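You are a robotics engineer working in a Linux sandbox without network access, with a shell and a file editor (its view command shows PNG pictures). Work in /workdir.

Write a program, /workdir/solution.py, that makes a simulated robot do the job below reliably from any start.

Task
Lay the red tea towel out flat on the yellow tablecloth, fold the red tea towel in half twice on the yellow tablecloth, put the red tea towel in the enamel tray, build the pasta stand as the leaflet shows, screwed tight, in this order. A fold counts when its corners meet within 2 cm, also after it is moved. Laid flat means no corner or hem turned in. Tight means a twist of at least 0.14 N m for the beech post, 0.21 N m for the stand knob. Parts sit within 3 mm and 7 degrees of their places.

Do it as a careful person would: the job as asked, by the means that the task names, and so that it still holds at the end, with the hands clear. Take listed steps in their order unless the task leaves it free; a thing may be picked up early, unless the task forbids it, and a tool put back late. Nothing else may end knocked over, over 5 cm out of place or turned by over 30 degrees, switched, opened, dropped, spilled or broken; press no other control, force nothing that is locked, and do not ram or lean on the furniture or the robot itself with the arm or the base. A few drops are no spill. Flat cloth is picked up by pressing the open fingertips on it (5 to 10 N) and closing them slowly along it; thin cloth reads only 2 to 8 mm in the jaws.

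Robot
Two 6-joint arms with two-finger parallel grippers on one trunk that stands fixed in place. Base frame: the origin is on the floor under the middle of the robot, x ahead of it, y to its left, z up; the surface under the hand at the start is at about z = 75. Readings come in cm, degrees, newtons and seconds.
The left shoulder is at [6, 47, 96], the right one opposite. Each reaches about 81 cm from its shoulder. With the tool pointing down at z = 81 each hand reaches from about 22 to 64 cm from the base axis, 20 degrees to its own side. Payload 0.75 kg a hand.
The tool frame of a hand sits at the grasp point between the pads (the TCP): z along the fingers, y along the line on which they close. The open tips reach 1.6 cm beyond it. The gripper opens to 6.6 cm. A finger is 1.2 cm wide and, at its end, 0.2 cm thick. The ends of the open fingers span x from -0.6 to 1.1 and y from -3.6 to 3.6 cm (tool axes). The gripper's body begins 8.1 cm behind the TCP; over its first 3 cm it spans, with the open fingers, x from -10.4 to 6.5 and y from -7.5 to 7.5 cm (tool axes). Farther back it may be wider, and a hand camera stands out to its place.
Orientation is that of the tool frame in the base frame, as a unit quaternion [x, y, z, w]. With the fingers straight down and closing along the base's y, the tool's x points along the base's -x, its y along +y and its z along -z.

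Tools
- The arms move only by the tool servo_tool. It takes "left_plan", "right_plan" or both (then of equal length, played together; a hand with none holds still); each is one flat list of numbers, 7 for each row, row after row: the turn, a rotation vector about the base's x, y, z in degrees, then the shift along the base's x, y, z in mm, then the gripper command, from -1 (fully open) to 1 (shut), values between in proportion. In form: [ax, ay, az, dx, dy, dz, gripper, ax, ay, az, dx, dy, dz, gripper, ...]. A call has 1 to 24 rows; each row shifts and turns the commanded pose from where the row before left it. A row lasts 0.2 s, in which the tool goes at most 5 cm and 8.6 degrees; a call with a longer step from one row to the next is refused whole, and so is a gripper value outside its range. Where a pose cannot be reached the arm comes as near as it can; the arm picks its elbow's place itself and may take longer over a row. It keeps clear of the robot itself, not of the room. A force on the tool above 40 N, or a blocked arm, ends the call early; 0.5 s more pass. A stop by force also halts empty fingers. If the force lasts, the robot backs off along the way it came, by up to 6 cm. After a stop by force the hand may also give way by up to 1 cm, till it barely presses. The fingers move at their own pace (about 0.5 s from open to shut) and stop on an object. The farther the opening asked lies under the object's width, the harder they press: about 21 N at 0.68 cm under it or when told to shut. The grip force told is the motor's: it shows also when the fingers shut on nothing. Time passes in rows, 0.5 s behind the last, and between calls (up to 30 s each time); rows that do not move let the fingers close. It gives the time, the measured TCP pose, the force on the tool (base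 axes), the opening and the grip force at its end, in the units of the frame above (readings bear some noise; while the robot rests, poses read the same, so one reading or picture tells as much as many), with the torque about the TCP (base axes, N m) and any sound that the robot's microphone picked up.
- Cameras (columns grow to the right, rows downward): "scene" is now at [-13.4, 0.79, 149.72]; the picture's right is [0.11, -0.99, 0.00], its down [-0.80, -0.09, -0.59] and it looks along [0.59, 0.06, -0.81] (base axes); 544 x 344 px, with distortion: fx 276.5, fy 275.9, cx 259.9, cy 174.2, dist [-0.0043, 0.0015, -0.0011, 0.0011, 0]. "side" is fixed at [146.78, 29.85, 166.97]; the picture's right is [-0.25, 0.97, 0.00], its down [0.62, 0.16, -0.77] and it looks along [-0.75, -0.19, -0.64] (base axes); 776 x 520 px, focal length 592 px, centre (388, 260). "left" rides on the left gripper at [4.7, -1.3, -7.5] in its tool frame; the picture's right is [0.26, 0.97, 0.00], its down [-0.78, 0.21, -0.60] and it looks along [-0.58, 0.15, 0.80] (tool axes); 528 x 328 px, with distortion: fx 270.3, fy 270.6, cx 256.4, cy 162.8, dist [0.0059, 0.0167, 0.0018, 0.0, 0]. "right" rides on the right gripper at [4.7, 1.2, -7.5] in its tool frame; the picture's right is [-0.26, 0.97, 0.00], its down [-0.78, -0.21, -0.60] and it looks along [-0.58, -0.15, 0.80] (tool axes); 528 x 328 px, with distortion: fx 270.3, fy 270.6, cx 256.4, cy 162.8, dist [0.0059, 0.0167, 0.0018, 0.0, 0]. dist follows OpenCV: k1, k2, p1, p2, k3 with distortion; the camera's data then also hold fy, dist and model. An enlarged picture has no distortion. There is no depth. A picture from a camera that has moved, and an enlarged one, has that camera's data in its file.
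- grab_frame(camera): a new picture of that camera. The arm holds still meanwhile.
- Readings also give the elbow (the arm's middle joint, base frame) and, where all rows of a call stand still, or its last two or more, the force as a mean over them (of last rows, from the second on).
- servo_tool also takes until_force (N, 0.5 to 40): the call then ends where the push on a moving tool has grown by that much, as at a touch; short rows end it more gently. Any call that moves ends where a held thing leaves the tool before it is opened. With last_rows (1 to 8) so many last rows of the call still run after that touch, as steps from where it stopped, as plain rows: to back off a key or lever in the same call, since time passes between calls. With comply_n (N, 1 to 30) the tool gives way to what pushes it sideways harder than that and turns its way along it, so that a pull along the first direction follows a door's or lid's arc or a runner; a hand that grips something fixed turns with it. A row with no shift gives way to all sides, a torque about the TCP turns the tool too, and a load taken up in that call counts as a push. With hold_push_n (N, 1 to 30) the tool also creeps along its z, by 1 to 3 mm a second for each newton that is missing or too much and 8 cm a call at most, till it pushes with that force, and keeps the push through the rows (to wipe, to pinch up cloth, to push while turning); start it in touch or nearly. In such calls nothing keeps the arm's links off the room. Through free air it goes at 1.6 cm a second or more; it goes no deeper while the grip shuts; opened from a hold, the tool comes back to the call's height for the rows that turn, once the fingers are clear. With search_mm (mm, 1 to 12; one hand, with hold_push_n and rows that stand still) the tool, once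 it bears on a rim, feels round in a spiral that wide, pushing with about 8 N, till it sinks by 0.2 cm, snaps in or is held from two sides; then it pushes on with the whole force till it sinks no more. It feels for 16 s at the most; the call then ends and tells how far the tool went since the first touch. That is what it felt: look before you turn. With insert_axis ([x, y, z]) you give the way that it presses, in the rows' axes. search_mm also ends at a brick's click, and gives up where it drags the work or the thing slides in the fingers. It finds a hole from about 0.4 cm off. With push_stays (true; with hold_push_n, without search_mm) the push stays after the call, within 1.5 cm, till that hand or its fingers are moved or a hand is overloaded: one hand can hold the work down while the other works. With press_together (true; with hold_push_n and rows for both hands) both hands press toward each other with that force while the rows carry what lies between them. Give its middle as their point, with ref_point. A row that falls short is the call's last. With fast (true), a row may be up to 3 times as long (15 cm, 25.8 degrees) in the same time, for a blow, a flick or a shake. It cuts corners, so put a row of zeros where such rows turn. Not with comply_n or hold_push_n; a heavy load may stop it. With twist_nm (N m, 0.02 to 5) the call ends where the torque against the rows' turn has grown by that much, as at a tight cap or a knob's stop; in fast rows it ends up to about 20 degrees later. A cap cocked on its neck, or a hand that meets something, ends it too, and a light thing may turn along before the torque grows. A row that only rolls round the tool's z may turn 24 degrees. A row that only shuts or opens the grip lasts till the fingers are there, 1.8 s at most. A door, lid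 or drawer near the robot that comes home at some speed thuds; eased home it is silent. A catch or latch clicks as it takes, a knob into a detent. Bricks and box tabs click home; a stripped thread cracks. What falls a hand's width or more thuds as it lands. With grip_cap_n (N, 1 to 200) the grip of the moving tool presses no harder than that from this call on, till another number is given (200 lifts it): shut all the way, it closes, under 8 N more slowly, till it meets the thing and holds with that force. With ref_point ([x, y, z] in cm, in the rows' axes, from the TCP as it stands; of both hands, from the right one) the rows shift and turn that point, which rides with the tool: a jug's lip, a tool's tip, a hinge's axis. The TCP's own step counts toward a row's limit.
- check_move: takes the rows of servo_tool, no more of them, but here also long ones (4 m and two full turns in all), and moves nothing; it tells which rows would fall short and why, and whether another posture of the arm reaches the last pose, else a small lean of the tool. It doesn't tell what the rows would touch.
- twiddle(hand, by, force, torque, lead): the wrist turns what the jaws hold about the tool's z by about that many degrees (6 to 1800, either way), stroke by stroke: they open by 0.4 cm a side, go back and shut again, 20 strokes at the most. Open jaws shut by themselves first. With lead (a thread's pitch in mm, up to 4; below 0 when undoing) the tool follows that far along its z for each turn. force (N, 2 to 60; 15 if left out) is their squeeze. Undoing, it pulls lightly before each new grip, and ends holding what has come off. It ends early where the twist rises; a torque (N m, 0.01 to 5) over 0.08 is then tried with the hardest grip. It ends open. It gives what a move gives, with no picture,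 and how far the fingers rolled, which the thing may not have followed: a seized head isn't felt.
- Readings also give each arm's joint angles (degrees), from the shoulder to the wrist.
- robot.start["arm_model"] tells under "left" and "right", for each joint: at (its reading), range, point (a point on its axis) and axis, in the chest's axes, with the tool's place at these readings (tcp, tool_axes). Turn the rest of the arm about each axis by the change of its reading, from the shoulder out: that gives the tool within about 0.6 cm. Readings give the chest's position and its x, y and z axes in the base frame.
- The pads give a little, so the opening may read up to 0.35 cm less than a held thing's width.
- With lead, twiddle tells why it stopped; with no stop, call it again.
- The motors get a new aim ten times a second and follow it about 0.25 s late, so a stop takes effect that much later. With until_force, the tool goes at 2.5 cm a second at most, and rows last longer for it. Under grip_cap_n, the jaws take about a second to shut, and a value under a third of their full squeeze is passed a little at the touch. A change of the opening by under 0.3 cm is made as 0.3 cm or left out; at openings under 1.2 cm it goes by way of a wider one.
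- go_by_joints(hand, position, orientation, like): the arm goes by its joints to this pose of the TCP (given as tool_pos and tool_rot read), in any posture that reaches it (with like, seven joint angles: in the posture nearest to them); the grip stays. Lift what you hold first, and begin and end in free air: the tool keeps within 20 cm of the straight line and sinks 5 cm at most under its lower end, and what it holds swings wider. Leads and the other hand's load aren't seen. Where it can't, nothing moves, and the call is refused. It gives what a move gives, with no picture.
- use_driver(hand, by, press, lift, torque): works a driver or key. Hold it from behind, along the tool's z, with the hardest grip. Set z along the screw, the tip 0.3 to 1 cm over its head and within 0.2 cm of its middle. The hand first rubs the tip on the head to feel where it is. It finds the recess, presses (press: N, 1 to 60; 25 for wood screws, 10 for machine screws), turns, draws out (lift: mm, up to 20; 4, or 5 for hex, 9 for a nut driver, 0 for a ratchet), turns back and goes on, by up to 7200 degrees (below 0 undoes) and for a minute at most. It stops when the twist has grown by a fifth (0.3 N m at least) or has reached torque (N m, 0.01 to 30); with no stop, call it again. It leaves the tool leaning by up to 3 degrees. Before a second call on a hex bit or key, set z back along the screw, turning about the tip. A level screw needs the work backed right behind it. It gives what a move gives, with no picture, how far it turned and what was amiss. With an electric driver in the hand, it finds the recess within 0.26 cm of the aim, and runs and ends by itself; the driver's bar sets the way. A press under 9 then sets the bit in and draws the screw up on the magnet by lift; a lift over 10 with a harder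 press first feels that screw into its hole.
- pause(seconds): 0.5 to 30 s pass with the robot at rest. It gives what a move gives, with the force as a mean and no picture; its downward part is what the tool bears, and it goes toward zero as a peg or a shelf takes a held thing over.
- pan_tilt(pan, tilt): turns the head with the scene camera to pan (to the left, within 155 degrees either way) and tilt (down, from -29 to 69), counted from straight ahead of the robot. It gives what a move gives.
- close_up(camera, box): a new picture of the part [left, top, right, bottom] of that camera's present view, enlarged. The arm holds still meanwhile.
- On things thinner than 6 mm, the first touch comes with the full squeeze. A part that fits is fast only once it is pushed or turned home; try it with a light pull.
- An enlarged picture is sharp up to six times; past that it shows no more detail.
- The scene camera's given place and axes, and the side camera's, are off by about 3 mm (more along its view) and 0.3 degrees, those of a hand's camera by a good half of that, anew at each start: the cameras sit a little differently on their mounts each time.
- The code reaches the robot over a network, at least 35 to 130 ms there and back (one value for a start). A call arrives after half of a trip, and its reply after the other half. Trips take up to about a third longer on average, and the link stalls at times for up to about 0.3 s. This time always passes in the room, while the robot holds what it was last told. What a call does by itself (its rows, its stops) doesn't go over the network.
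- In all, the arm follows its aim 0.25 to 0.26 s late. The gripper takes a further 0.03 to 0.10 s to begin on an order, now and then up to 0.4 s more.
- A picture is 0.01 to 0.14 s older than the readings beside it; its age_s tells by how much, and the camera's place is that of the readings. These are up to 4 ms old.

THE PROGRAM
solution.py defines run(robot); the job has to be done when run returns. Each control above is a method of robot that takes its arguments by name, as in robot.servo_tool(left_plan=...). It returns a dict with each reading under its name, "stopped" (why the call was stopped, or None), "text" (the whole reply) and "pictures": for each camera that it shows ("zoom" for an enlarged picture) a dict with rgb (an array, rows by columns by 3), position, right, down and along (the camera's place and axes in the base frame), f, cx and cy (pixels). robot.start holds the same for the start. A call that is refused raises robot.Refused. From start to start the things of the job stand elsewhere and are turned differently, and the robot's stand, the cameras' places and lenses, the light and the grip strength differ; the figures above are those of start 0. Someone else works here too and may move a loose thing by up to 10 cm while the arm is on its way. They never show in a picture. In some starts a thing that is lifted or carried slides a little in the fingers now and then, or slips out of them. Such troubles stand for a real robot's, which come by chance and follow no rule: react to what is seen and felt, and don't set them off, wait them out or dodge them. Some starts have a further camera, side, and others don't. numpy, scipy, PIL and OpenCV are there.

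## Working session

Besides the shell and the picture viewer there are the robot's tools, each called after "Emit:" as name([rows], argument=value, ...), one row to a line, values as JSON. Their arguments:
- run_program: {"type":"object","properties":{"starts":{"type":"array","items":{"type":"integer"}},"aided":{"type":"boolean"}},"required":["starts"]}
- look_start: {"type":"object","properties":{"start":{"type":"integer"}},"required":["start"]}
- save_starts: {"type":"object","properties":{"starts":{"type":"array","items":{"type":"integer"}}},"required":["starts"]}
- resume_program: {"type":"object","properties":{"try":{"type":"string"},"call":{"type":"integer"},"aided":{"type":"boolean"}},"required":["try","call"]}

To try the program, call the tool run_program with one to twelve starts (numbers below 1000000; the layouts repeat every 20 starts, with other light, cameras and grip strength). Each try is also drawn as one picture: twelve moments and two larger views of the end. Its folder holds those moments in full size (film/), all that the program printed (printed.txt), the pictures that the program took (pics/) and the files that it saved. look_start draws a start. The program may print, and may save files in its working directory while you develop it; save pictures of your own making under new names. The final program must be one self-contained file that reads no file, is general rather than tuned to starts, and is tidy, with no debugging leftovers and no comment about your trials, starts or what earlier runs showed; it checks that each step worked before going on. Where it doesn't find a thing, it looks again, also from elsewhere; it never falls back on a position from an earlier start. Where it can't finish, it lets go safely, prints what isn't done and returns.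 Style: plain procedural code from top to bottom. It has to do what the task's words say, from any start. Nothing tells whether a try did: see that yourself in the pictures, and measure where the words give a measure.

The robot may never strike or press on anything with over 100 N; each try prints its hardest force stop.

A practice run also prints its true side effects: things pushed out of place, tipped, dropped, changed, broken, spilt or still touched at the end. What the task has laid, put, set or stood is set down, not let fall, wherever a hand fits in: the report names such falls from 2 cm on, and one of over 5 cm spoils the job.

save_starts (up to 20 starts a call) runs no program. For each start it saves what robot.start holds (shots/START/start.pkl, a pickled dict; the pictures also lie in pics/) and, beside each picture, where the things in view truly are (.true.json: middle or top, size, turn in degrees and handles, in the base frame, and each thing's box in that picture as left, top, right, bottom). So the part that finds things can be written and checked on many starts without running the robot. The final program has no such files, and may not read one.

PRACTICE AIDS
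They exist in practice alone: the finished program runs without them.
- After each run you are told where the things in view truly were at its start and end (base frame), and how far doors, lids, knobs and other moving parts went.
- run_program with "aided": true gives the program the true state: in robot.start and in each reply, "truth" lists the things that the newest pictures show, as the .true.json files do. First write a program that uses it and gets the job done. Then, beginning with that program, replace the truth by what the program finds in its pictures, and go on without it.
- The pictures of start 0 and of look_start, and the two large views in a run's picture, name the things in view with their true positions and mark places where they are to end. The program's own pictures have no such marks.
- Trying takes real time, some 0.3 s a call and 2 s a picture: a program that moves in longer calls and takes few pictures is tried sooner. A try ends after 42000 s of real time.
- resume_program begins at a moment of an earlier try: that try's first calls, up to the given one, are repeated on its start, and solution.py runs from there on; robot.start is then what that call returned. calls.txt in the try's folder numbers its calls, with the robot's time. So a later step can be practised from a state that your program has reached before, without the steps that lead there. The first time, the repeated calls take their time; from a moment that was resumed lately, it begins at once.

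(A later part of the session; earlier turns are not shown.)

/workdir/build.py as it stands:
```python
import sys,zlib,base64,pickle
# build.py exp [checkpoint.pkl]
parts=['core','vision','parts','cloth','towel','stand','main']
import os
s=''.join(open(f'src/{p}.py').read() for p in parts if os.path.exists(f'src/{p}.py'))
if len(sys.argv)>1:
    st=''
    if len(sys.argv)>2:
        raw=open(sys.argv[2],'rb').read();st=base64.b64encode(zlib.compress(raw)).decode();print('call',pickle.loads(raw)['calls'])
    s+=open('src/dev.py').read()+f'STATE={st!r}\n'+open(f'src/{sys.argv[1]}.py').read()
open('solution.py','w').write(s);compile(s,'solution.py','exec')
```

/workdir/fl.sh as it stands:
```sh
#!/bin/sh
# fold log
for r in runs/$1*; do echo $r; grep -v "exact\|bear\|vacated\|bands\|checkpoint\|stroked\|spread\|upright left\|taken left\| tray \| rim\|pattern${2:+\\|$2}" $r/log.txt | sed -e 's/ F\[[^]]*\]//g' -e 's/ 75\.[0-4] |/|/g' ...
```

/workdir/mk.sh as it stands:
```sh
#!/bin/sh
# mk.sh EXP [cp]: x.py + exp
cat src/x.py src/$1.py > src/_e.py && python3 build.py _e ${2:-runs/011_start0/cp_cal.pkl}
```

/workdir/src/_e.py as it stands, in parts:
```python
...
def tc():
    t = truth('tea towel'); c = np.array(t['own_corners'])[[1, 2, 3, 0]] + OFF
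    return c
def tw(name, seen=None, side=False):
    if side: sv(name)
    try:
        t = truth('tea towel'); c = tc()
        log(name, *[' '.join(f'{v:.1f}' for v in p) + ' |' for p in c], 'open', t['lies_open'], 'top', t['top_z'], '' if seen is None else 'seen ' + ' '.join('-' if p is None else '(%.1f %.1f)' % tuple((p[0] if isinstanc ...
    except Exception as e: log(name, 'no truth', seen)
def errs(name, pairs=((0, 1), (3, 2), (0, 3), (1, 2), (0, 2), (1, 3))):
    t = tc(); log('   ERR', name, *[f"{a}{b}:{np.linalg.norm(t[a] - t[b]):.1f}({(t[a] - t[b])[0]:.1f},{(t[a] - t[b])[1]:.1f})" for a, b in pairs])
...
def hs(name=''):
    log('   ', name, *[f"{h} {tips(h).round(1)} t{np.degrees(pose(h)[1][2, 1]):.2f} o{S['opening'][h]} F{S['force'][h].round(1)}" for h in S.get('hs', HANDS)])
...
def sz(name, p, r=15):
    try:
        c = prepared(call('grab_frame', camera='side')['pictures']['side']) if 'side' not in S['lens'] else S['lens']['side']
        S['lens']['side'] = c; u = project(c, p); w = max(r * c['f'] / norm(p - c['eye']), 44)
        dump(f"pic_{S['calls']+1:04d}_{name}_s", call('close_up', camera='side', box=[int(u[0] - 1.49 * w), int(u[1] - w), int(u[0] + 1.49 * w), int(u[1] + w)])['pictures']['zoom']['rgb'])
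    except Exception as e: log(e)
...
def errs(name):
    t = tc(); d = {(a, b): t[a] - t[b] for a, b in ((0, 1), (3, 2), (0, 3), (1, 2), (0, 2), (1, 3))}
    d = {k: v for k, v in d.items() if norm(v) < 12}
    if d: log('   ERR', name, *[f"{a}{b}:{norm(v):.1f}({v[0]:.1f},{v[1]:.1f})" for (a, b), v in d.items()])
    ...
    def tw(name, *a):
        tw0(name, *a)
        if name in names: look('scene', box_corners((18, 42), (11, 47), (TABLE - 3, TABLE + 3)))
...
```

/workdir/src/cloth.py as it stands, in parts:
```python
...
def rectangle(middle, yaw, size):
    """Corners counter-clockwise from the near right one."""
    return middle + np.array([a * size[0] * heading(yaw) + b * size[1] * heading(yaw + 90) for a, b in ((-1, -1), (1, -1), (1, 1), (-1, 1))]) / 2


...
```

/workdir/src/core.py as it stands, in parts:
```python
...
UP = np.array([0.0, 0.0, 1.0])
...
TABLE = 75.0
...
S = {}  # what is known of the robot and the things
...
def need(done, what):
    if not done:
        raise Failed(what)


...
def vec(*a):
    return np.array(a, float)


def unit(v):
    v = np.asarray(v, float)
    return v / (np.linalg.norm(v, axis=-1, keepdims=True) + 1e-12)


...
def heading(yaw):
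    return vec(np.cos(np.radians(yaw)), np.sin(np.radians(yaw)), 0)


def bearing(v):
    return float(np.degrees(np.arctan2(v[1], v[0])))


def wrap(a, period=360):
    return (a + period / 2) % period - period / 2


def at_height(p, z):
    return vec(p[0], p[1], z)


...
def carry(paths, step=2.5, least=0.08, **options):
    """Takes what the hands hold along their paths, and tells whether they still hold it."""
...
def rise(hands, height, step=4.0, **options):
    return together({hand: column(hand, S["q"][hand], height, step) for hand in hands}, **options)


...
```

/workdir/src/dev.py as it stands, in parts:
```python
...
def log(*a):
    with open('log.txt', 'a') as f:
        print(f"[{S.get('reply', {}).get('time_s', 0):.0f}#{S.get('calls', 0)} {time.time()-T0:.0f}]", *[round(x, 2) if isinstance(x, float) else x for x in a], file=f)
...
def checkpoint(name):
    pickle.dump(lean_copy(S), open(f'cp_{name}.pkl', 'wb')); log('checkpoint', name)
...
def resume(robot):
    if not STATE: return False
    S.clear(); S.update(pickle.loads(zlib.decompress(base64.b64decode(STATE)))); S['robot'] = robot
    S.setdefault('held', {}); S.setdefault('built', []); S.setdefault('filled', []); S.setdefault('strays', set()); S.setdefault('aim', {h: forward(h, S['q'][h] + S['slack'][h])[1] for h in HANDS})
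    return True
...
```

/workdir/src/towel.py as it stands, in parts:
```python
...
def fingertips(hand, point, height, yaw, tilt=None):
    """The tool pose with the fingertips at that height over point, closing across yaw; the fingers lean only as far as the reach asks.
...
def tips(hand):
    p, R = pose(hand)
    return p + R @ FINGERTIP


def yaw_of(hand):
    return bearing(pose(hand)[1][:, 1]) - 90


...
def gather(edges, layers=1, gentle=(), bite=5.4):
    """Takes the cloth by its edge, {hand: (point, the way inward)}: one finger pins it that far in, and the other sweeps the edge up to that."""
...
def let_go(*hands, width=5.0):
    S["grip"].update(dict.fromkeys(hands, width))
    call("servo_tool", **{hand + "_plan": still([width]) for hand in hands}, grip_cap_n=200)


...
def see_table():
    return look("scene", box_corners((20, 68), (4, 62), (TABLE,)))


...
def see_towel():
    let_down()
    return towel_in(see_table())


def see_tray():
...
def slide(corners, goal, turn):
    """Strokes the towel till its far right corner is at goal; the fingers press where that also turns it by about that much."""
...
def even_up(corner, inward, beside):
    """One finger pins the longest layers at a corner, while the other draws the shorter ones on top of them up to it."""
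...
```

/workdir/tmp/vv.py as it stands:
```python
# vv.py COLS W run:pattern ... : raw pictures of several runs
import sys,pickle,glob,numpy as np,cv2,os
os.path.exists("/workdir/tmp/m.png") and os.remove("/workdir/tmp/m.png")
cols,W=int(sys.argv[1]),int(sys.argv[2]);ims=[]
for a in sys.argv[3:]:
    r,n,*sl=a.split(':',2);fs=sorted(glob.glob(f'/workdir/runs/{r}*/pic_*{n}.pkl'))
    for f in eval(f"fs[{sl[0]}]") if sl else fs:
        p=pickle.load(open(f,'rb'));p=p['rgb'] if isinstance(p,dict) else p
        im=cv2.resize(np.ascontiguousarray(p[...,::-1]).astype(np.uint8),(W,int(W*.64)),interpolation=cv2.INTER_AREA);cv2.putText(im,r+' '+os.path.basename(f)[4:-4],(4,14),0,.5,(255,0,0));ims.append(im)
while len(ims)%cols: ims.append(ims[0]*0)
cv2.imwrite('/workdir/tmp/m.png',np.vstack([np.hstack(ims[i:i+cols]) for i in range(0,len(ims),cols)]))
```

View /workdir/tmp/m.png

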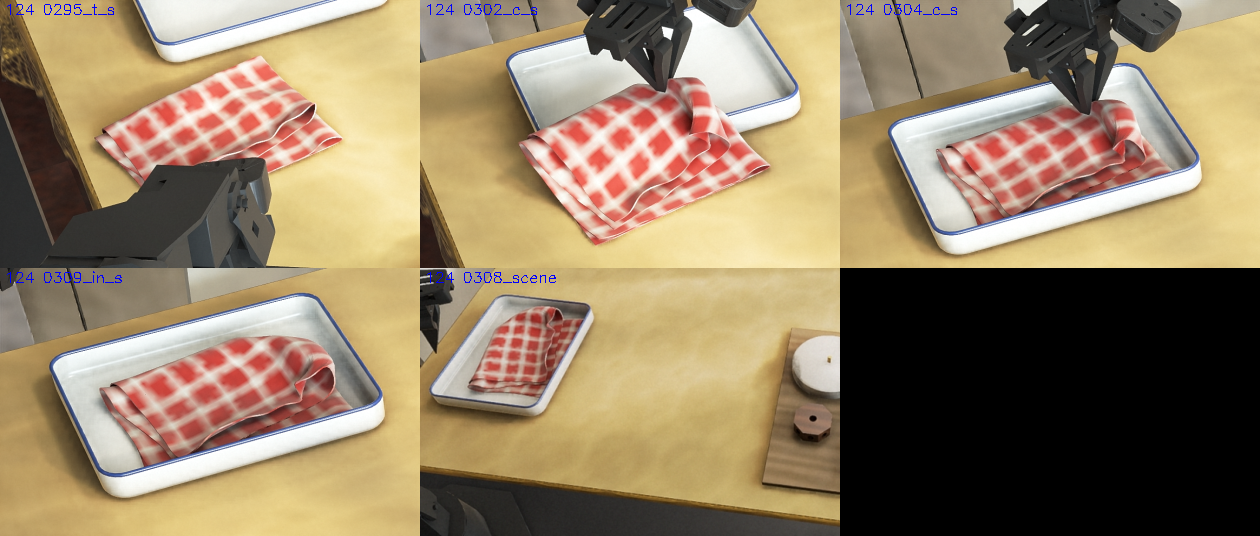

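```bash
cd /workdir; cat > src/e50.py <<'E'
def put(bite=6.1):
    c = see_towel()["corners"]; middle, yaw = see_tray(); ahead, side = heading(yaw + 90), heading(yaw)
    slide(c, middle + 9.5 * side - 13 * ahead, wrap(yaw + 180 - bearing(c[2] - c[1])))
    c = see_towel()["corners"]; errs('turned'); checkpoint('near')
    out = np.cross(unit(c[3] - c[2]), UP); log(bearing(out))
    gather({"left": (c[2:].mean(0) - 1.1 * out, -out)}, 4, bite=bite)
    hs('pinched'); errs('gathered')
    start, y0 = at_height(tips("left"), TABLE), yaw_of('left')
    y1 = y0 + wrap(bearing(ahead) - bearing(out)); end = middle + 3.5 * ahead
    for path in (((0, 1.5), (0.1, 4), (0.3, 5), (0.6, 5)), ((0.85, 4.5), (1, 2.2))):
        need(carry({"left": [fingertips("left", start + t * (end - start), h, y0 + t * (y1 - y0)) for t, h in path]}, 1.2, rest=1), "the towel slipped from the hand")
        hs('carried'); errs('carried'); tw('carried')
    see_table()
    let_go("left", width=3.5)
    rise(["left"], TABLE + 10, rest=0)
    middle, yaw = see_tray()
    tw('in'); errs('in'); checkpoint('in'); sz('in', middle, 13)
    S['towel'] = rectangle(middle, yaw, (5, 5))
    for k in range(2):
        t = tc() + vec(-0.7, -0.5, 0); corner = vec(t[:, 0].min(), t[:, 1].min(), TABLE + 0.4)
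        even_up(corner, ahead, side); tw('j')
    see_tray(); sz('in', middle, 13)
def run(robot):
    resume(robot)
    try: put()
    except Failed as e: log('FAILED', e)
E
./mk.sh e50 runs/119_start3/cp_fold2.pkl
```

```text
call 279
```

Emit:
resume_program(try="119_start3", call=279, aided=true)

```text
start 3: the program ran to its end; ended at 543 s after 44 calls; force stops 0; side effects: towel tray was pushed out of place; picture: runs/125_start3/film.png
truly, at the start (base frame, cm): red tea towel middle [46.3, 26.5, 75.9], its own corners [[29.9, 33.9, 75.1], [28.1, 20.8, 75.1], [63.4, 20.1, 75.1], [61.7, 34.9, 75.1]], 51% lying open; yellow tablecloth top [58.6, 16.1, 75.0], turned -90.0 degrees; towel tray top [41.3, 52.3, 75.4], turned -93.0 degrees; marble foot middle [50.1, 3.1, 77.6], turned -90.0 degrees; walnut hub middle [34.6, 5.1, 77.0], turned -90.0 degrees; brass washer middle [49.1, -12.9, 76.9], turned -90.0 degrees; drying rod middle [36.1, -2.4, 77.1], turned -90.0 degrees; drying rod middle [36.1, -6.2, 77.1], turned -90.0 degrees; drying rod middle [36.1, -10.0, 77.1], turned -90.0 degrees; drying rod middle [36.1, -13.8, 77.1], turned -90.0 degrees; drying rod middle [36.1, -17.6, 77.1], turned -90.0 degrees; drying rod middle [36.1, -21.4, 77.1], turned -90.0 degrees; drying rod middle [36.1, -25.2, 77.1], turned -90.0 degrees; drying rod middle [36.1, -29.0, 77.1], turned -90.0 degrees; beech post middle [55.6, -17.8, 77.7], turned 0.0 degrees; stand knob middle [49.1, -20.9, 77.4], turned -90.0 degrees
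truly, at the end (base frame, cm): red tea towel middle [46.1, 58.6, 76.0], its own corners [[37.1, 52.9, 76.5], [39.0, 49.8, 75.5], [38.3, 50.9, 76.3], [39.2, 51.5, 76.1]], 29% lying open; yellow tablecloth top [58.6, 16.1, 75.0], turned -90.0 degrees; towel tray top [46.1, 59.1, 75.4], turned -91.0 degrees; marble foot middle [50.1, 3.1, 77.6], turned -90.0 degrees; walnut hub middle [37.7, 4.6, 77.0], turned -91.0 degrees; brass washer middle [49.1, -12.9, 76.9], turned -90.0 degrees; drying rod middle [36.1, -2.5, 77.1], turned -90.0 degrees; drying rod middle [36.1, -6.3, 77.1], turned -90.0 degrees; drying rod middle [36.1, -10.1, 77.1], turned -90.0 degrees; drying rod middle [36.1, -13.9, 77.1], turned -90.0 degrees; drying rod middle [36.1, -17.7, 77.1], turned -90.0 degrees; drying rod middle [36.1, -21.5, 77.1], turned -90.0 degrees; drying rod middle [36.1, -25.3, 77.1], turned -90.0 degrees; drying rod middle [36.1, -29.1, 77.1], turned -90.0 degrees; beech post middle [55.6, -17.8, 77.7], turned 0.0 degrees; stand knob middle [49.1, -20.9, 77.4], turned -90.0 degrees
```

```bash
cd /workdir && ./fl.sh 125 | sed 's/ right \[ 2.*//'; python3 tmp/vv.py 3 420 125:_s 125:scene:5:7 125:scene:-1:; grep checkp runs/125*/log.txt
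```

```text
runs/125_start3
#280 seen 24.3 33.4| 24.2 33.0 75.6|24.2 32.0 75.6|25.0 32.6 76.4| seen (21.2 14.6) (36.7 13.6) (37.0 32.5) (23.5 32.4)
#281 slide 90.39 2.1 32.69 18.32 50.17 41.73
#291 seen 34.1 40.9| 34.4 40.5 75.6|35.3 40.5 75.6|35.3 41.6 76.3| seen (33.4 40.1) (47.2 29.7) (56.9 42.4) (44.2 52.4)
#291 ERR turned 01:0.7(-0.3,0.3,-0.5) 32:1.4(0.0,1.2,0.7) 03:1.9(-1.2,-0.8,-1.2) 12:0.9(-0.9,0.1,0.0) 02:1.4(-1.2,0.4,-0.5) 13:1.6(-0.9,-1.1,-0.7)
#291 51.66
#295 pressed left [47.6 44.1 74.9] o6.54
#296 pinched left [46.1 41.7 75. ] o0.72
#296 ERR gathered 01:0.4(-0.1,0.3,-0.3) 32:1.7(0.1,1.4,1.0) 03:1.8(-1.0,-0.6,-1.4) 12:0.9(-0.8,0.5,-0.1) 02:1.3(-0.9,0.8,-0.4) 13:1.7(-0.9,-0.9,-1.1)
#297 carried left [45.2 53.2 79.9] o0.36
#297 ERR carried 01:1.2(0.5,-1.1,-0.2) 32:2.7(-1.1,1.1,2.2) 03:4.0(0.7,-2.7,-2.8) 12:1.1(-0.9,-0.5,-0.4) 02:1.8(-0.4,-1.6,-0.6) 13:3.1(0.2,-1.6,-2.6)
#297 carried 36.7 44.6| 36.2 45.8| 37.1 46.2 75.7|36.0 47.4 77.9| 
#298 carried left [45.7 62.4 77.1] o0.36
#298 ERR carried 01:1.8(1.0,-1.5,-0.4) 32:2.8(-1.8,1.9,0.9) 03:4.7(1.9,-4.1,-1.4) 12:1.1(-0.9,-0.7,-0.1) 02:2.3(0.1,-2.2,-0.5) 13:2.9(0.9,-2.6,-1.0)
#298 carried 39.5 50.9 75.5|38.5 52.4 75.9|39.4 53.0 76.0|37.6 55.0 76.9| 
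#303 in 39.5 50.8 75.5|38.5 52.2 75.9|39.4 53.0 76.0|37.7 54.8 76.8| 
#303 ERR in 01:1.8(1.0,-1.5,-0.4) 32:2.5(-1.7,1.7,0.8) 03:4.6(1.8,-4.0,-1.3) 12:1.2(-0.9,-0.8,-0.1) 02:2.4(0.1,-2.3,-0.5) 13:2.8(0.8,-2.5,-0.9)
#310 jog left [38.8 53.5 75.5] o4.2
#312 ERR jogged 01:1.8(1.1,-1.4,-0.3) 32:2.6(-1.9,1.7,0.5) 03:4.3(2.0,-3.7,-0.9) 12:1.2(-1.0,-0.6,-0.1) 02:2.0(0.1,-2.0,-0.4) 13:2.5(0.9,-2.3,-0.6)
#312 j 39.6 50.2 75.5|38.5 51.6 75.8|39.5 52.2 75.9|37.6 54.0 76.4| 
#318 jog left [38.8 53.3 75.5] o4.11
#320 ERR jogged 01:1.5(0.7,-1.1,-0.8) 32:2.6(-2.1,1.4,0.4) 03:3.8(1.9,-3.1,-1.0) 12:1.1(-0.9,-0.6,0.2) 02:1.8(-0.2,-1.7,-0.6) 13:2.3(1.2,-2.0,-0.2)
#320 j 39.4 50.0 75.5|38.7 51.1 76.3|39.6 51.8 76.1|37.5 53.1 76.5| 
[499#291 43] checkpoint near
[520#303 101] checkpoint in
```

View /workdir/tmp/m.png

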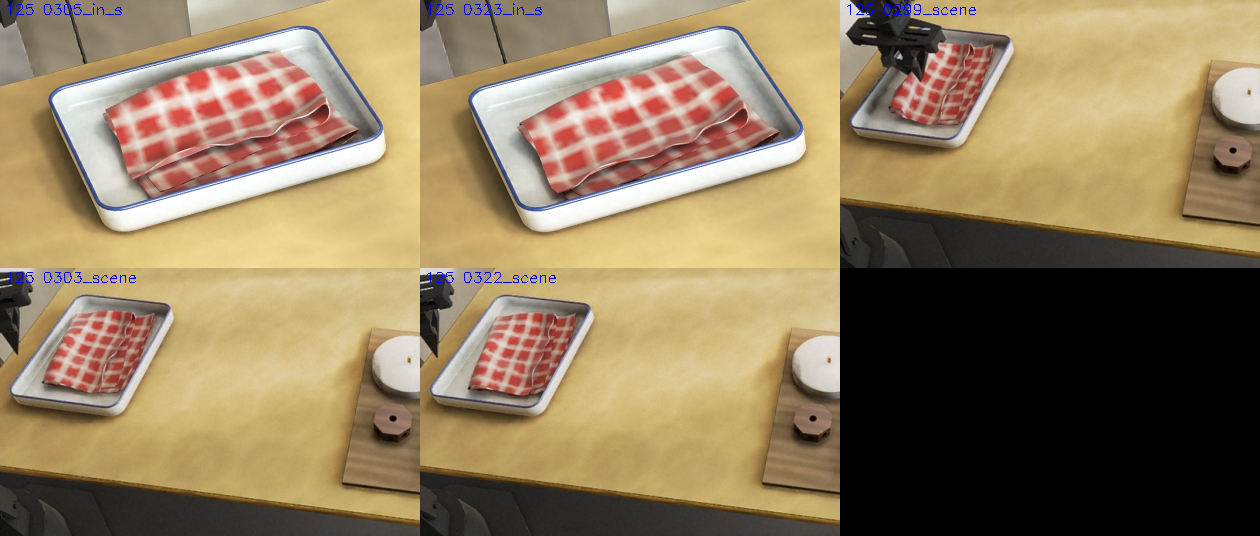

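```bash
cd /workdir && wc -l src/*.py | tail -70 | grep -v ' src/e[0-9]' && cat src/towel.py
```

```text
    35 src/exp1.py
    26 src/exp2.py
    40 src/main.py
   222 src/parts.py
    13 src/s1.py
     5 src/s10.py
     8 src/s2.py
    27 src/s3.py
     8 src/s4.py
    16 src/s5.py
    14 src/s6.py
    44 src/s7.py
    11 src/s8.py
    10 src/s9.py
   597 src/stand.py
     5 src/t1.py
   610 src/towel.py
   355 src/vision.py
    68 src/x.py
  3958 total


# ---------------------------------------------------------------- handling the towel

FINGERTIP = vec(0.35, 0, TIP)
INSET = 1.6  # how far from its ends an edge is held
BITE = {1: 4.7, 2: 5.0}
ASKEW = -6
SQUEEZE = 8  # N; a harder grip snags the cloth


def fingertips(hand, point, height, yaw, tilt=None):
    """The tool pose with the fingertips at that height over point, closing across yaw; the fingers lean only as far as the reach asks.

    With a tilt, the hand is tipped away from the robot by that, or by as much as keeps it clear of the robot.
    """
    point = at_height(point, TABLE + height)
    out = bearing(point - shoulder(hand))
    toward = out + wrap(yaw - out, 180) * (height < 1 or tilt is not None)
    least = 3 * max(height - 38, 0) - 3 * max(21 - apart(point, shoulder(hand)), 0) * (1 < height < 15 and tilt is None)
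    tipped = LEVEL if tilt is None else rot((0, np.clip(6 * (26.3 - point[0]), tilt, 32), 0))
    for lean in range(32 if hand == "right" and height < 1 else int(least), 84, 2):
        R = tipped @ rot(lean * heading(toward - 90)) @ tool(yaw)
        if norm(point - R @ (FINGERTIP + 20 * UP) - shoulder(hand)) < REACH - np.clip(1.7 - height / 12, 1, 1.5):
            break
    return point - R @ FINGERTIP, R


def tips(hand):
    p, R = pose(hand)
    return p + R @ FINGERTIP


def yaw_of(hand):
    return bearing(pose(hand)[1][:, 1]) - 90


def on_table(x, y):
    """A place on the tablecloth, counted from the table's edge and from the board with the stand's parts."""
    return vec(S["edge"] + x, S["board"] + y, TABLE)


def hover(goals, opening):
    """Brings the fingertips to just above the towel, {hand: the pose 0.7 cm over it}, and makes sure that it still lies as last seen."""
    goals = {hand: (p - 0.7 * at_height(R[:, 2], 0), R) for hand, (p, R) in goals.items()}
    travel({hand: (p + 4 * UP, R) for hand, (p, R) in goals.items()}, TABLE + 8, opening=opening)
    need(not vacated(S["towel"]), "the towel has been moved")
    reach(goals, 0.5, 2.0)


def bear(plans, push, **options):
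    """Plays rows, {hand: rows}, while the fingertips keep up a push on the cloth."""
    stopped = call("servo_tool", **{hand + "_plan": rows for hand, rows in plans.items()}, hold_push_n=push, insert_axis=[0, 0, -1], **options)["stopped"]
    hs('bear')
    for hand in plans:
        pushed(hand, -UP)
    return not stopped


def press(slopes, push):
    """Presses the open fingertips on the cloth, and turns each hand till its closing line has its slope, {hand: degrees}."""
    for k in range(4):
        lines = {hand: pose(hand)[1][:, 1] for hand in slopes}
        turns = {hand: turn_onto(y, unit(at_height(y, 0)) + np.radians(slopes[hand]) * UP) for hand, y in lines.items()}
        if k and all(norm(rotvec(turns[hand])) < 0.4 and S["force"][hand][2] > 0.7 * push for hand in slopes):
            break
        bear({hand: row((ORIGIN, LEVEL), (ORIGIN, turn), S["grip"][hand], 8 / max(norm(rotvec(turn)), 8)) + still([S["grip"][hand]] * (2 if k else 4))
              for hand, turn in turns.items()}, push, push_stays=True)


def close_along(drifts, push, gentle, lead):
    """Shuts the pressed fingers slowly, those of the gentle hands with less force; each hand goes along by its drift for each cm that they shut."""
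    for _ in range(3):
        start = max(S["opening"][hand] for hand in drifts)
        openings = [start, *np.arange(start - 0.55, 1.2, -0.55), 0]
        plans = {hand: [row((ORIGIN, LEVEL), ((a - max(b, 0.6) + 2 * lead * (a == start)) * drift, LEVEL), max(b, 1.25 * (hand in gentle)))
                        for a, b in zip(openings, openings[1:])] for hand, drift in drifts.items()}
        if bear({hand: sum(rows, []) + [0.0] * 6 + rows[-1][6:] for hand, rows in plans.items()}, push):
            break
    if gentle:
        bear({hand: still([0] * 3) for hand in gentle}, 1.5, grip_cap_n=SQUEEZE)
    S["grip"].update(dict.fromkeys(drifts, 0))


def unjam(hands):
    """Cloth that stands crosswise keeps the jaws from gripping; it falls in line when they open a little and shut again."""
    for _ in range(2):
        jammed = [hand for hand in hands if S["opening"][hand] > 0.45 + angle(pose(hand)[1][:, 2], -UP) / 120]
        if jammed:
            bear({hand: still([2.2, 0]) for hand in jammed}, 5)


def closing_along(way, point, hand):
    """The yaw at which a hand's jaws close along a way at that point."""
    return bearing(way) + (90 if angle(way, heading(bearing(point - shoulder(hand)) - 60)) < 130 else -90)


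def gather(edges, layers=1, gentle=(), bite=5.4):
    """Takes the cloth by its edge, {hand: (point, the way inward)}: one finger pins it that far in, and the other sweeps the edge up to that."""
    goals, slopes, gap = {}, {}, min(OPEN - bite, 1.3)
    for hand, (point, inward) in edges.items():
        goals[hand] = fingertips(hand, point + (bite - gap) / 2 * inward, 0.7, closing_along(inward, point, max(edges)))
        slopes[hand] = max(0.8 * layers - 0.3, 0) * np.sign(goals[hand][1][:, 1] @ inward)
    hover(goals, bite + gap)
    press(slopes, 7)
    hs("pressed")
    close_along({hand: inward / 2 for hand, (_, inward) in edges.items()}, 7, gentle, 0.8 * (layers > 1))
    need(min(S["opening"][hand] for hand in edges) > 0.15, "a hand did not get hold of the towel")


def rub(points, yaw, tilt=None):
    """Takes the pressed fingertips to their points, {hand: point}."""
    goals = {hand: fingertips(hand, point, 0.7, yaw, tilt) for hand, point in points.items()}
    follow(lines({hand: [(p + (tips(hand)[2] - TABLE - 0.7) * UP, R)] for hand, (p, R) in goals.items()}, 0.9),
           rest=0, hold_push_n=4, insert_axis=[0, 0, -1], push_stays=True)
    for hand in points:
        pushed(hand, -UP)


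def stroke(path, turn=0.0):
    """The left hand presses its shut fingertips on the towel and slides it along the path, turning with it."""
    yaws = bearing(path[0] - shoulder("left")) + turn * np.linspace(-0.5, 0.5, len(path))
    hover({"left": fingertips("left", path[0], 0.7, yaws[0])}, 0)
    bear({"left": still([0] * 5)}, 4, push_stays=True)
    for point, yaw in [*zip(path[1:], yaws[1:]), (path[-1], yaws[-1])]:
        if apart(point, tips("left")) > 0.7:
            rub({"left": point}, yaw)
            hs('stroked')
    rise(["left"], TABLE + 5, rest=0)


def let_go(*hands, width=5.0):
    S["grip"].update(dict.fromkeys(hands, width))
    call("servo_tool", **{hand + "_plan": still([width]) for hand in hands}, grip_cap_n=200)


def aside(*hands):
    """Takes hands just out of the scene camera's view of the towel."""
    spots = dict(left=(vec(25, 13, -3), tool(25)), right=(vec(20, 35, -3), tool(70)))
    goals = {hand: (shoulder(hand) + p, R) for hand, (p, R) in spots.items() if hand in hands and norm(shoulder(hand) + p - pose(hand)[0]) > 3}
    if goals:
        travel(goals, TABLE + 9, 4.7)


def let_down():
    """Sets down on the table what the hands may still hold of the towel, and takes them aside."""
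    heights = {hand: tips(hand)[2] - TABLE for hand in HANDS if S["grip"][hand] == 0 and S["opening"][hand] > 0.08}
    if max(heights.values(), default=0) > 4.5:
        aside(*(hand for hand in HANDS if hand not in heights))
        by = (on_table(8, 11) - tips(max(heights))) * (max(heights.values()) > 12)
        carry({hand: [fingertips(hand, tips(hand) + by, h, yaw_of(hand)) for h in (height, 3)] for hand, height in heights.items()}, 3)
    if heights:
        let_go(*heights)
    aside(*HANDS)


def see_table():
    return look("scene", box_corners((20, 68), (4, 62), (TABLE,)))


def vacated(outline):
    """Whether bare tablecloth now shows within the outline of a thing."""
    bare = table_map(see_table(), outline[0, 2])["bare"]
    within = cv2.erode(filled(cells(outline), bare).astype(np.uint8), disc(0.6))
    log('vacated', within[bare].sum() * CELL ** 2)
    return within[bare].sum() * CELL ** 2 > 12


def towel_in(pic):
    """The towel's outline and middle, its corners counter-clockwise from the near right one, and the most that is missing of their tips."""
    shown = table_map(pic)["towel"].astype(np.uint8)
    outline = S["towel"] = places(largest(shown))
    need(len(outline) > 100, "the towel is not to be seen")
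    corners = places(four_corners(cells(outline)))
    corners, cut = sharp_corners(outline, np.roll(corners, -np.argmin(corners[:, 0] + corners[:, 1]), 0))
    middle = places(cv2.minMaxLoc(cv2.distanceTransform(shown, cv2.DIST_L2, 3))[3][::-1])
    tw('seen', corners)
    return dict(pic=pic, outline=outline, middle=middle, corners=corners, cut=cut)


def see_towel():
    let_down()
    return towel_in(see_table())


def see_tray():
    let_down()
    tray = tray_in(see_table())
    if not tray:
        park()
        tray = tray_in(look("scene", box_corners((20, 75), (25, 76), (TABLE,))))
    log('tray', tray)
    need(tray, "the tray is not to be seen")
    return tray


def area_in(outline):
    return cv2.contourArea(outline[:, :2].astype(np.float32))


def same_place(tray, other, within):
    return apart(tray[0], other[0]) < within and abs(wrap(tray[1] - other[1], 180)) < 5 * within


def move_tray(goal):
    """Slides the tray by its outer wall to the goal, and notes where it first stood."""
    tray = see_tray()
    if not same_place(tray, goal, 2):
        (p0, R0), (p1, R1) = ((at_height(c + heading(yaw + 90) * TRAY[1] / 2, TABLE + RIM + 0.2), tool(yaw)) for c, yaw in (tray, goal))
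        travel({"left": (p0 + 4 * UP, R0)}, TABLE + 10, opening=4)
        need(not vacated(rectangle(tray[0] + RIM * UP, tray[1], TRAY)), "the tray has been moved")
        reach({"left": (p0, R0)}, step=1.5)
        S.setdefault("home", tray)
        grip("left", 0)
        reach({"left": (p1 + 0.2 * UP, R1)}, step=1.2)
        let_go("left", width=4)
        need(same_place(see_tray(), goal, 2), "the tray did not come along")


def both(steps, step=2.5, exact=False, tilt=None, **options):
    """Both hands carry the towel; each step gives the places of the right and the left fingertips."""
    paths = {hand: [fingertips(hand, pair[k], pair[k][2] - TABLE, bearing(pair[1] - pair[0]) + S["twist"][hand], tilt) for pair in steps]
             for k, hand in enumerate(("right", "left"))}
    need(carry(paths, step, **options), "the towel slipped from a hand")
    for _ in range(2 * exact):
        hs('  exact?')
        paths = {hand: path[-1:] for hand, path in paths.items() if norm(pose(hand)[0] - path[-1][0]) > 0.4}
        need(not paths or carry(paths, 1.0), "the towel slipped from a hand")


def both_tips():
    return np.array([tips("right"), tips("left")])


def raised(pair, x, height):
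    """Two places on the table, moved ahead by x and lifted to height; either may differ between the two."""
    return np.c_[pair[:, 0] + x, pair[:, 1], np.zeros(2) + TABLE + height]


def take_edge(towel, bite, layers=1, rolled=False):
    """Both hands gather the near edge at its ends, the left of which may be rolled in, and lift it."""
    corners = towel["corners"]
    v = unit(corners[3] - corners[0])
    u = np.cross(v, UP)
    ahead, beside = (towel["outline"] - corners[0]) @ u, (towel["outline"] - corners[0]) @ v
    right = corners[0] + (INSET + beside[(abs(ahead - bite) < 1) & (beside < 4)].max(initial=0)) * v
    gather(dict(right=(right, u), left=(corners[3] - (INSET + 0.6 * rolled) * v, u)), layers, HANDS[:rolled], bite)
    unjam(HANDS[rolled:])
    hs('pinched')
    S["twist"] = {hand: wrap(yaw_of(hand) - bearing(tips("left") - tips("right"))) for hand in HANDS}
    held, back = both_tips(), min(both_tips()[:, 0].min() - S["edge"] - 0.5, 7)
    both([raised(held, -0.5, 1.5)], 1.2, rest=0)
    both([raised(held, -back / 2, 4.5), raised(held, -back, 6)], 1.2, True)


def level_pair(x, y, span):
    return np.array([on_table(x, y), on_table(x, y + span)])


def spread(most):
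    """Moves the left hand away from the right one till that feels the pull of the edge between them; returns the span at which it is just taut."""
    way, slack, pull = unit(at_height(tips("left") - tips("right"), 0)), S["force"]["right"], 0
    while apart(tips("left"), tips("right")) < most and pull < 2:
        need(not shift("left", 1.0 * way)["stopped"] and min(S["opening"].values()) > 0.08, "the towel slipped from a hand")
        pull = max((S["force"]["right"] - slack) @ way, 0)
        hs('spread')
    return apart(tips("left"), tips("right")) - pull / 8 + 0.1


# ---------------------------------------------------------------- laying flat and folding

FLING = ((10, 0.8, 37.5), (20, 1.6, 37.5), (25, 2, 37.2), (25, 2, 34.5), (22, 2, 27), (18, 2, 20), (13, 2, 14), (9, 2, 9), (5, 1.5, 5.5), (1.5, 1.5, 4), (-2, 1.5, 3.8))
TURN = ((27.4, 28), (33.5, 25.3), (37.3, 21), (37.5, 16))


def is_flat(towel):
    short = np.tile(TOWEL, 2) - sides_of(towel["corners"])
    log('flat?', short, towel["cut"], area_in(towel["outline"]) / np.prod(TOWEL))
    return towel["cut"] < 0.9 and short.max() < 2.2 and area_in(towel["outline"]) > 0.9 * np.prod(TOWEL)


def lies_along(towel):
    """Whether the towel lies at about its full length, with a short edge toward the robot."""
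    corners = towel["corners"]
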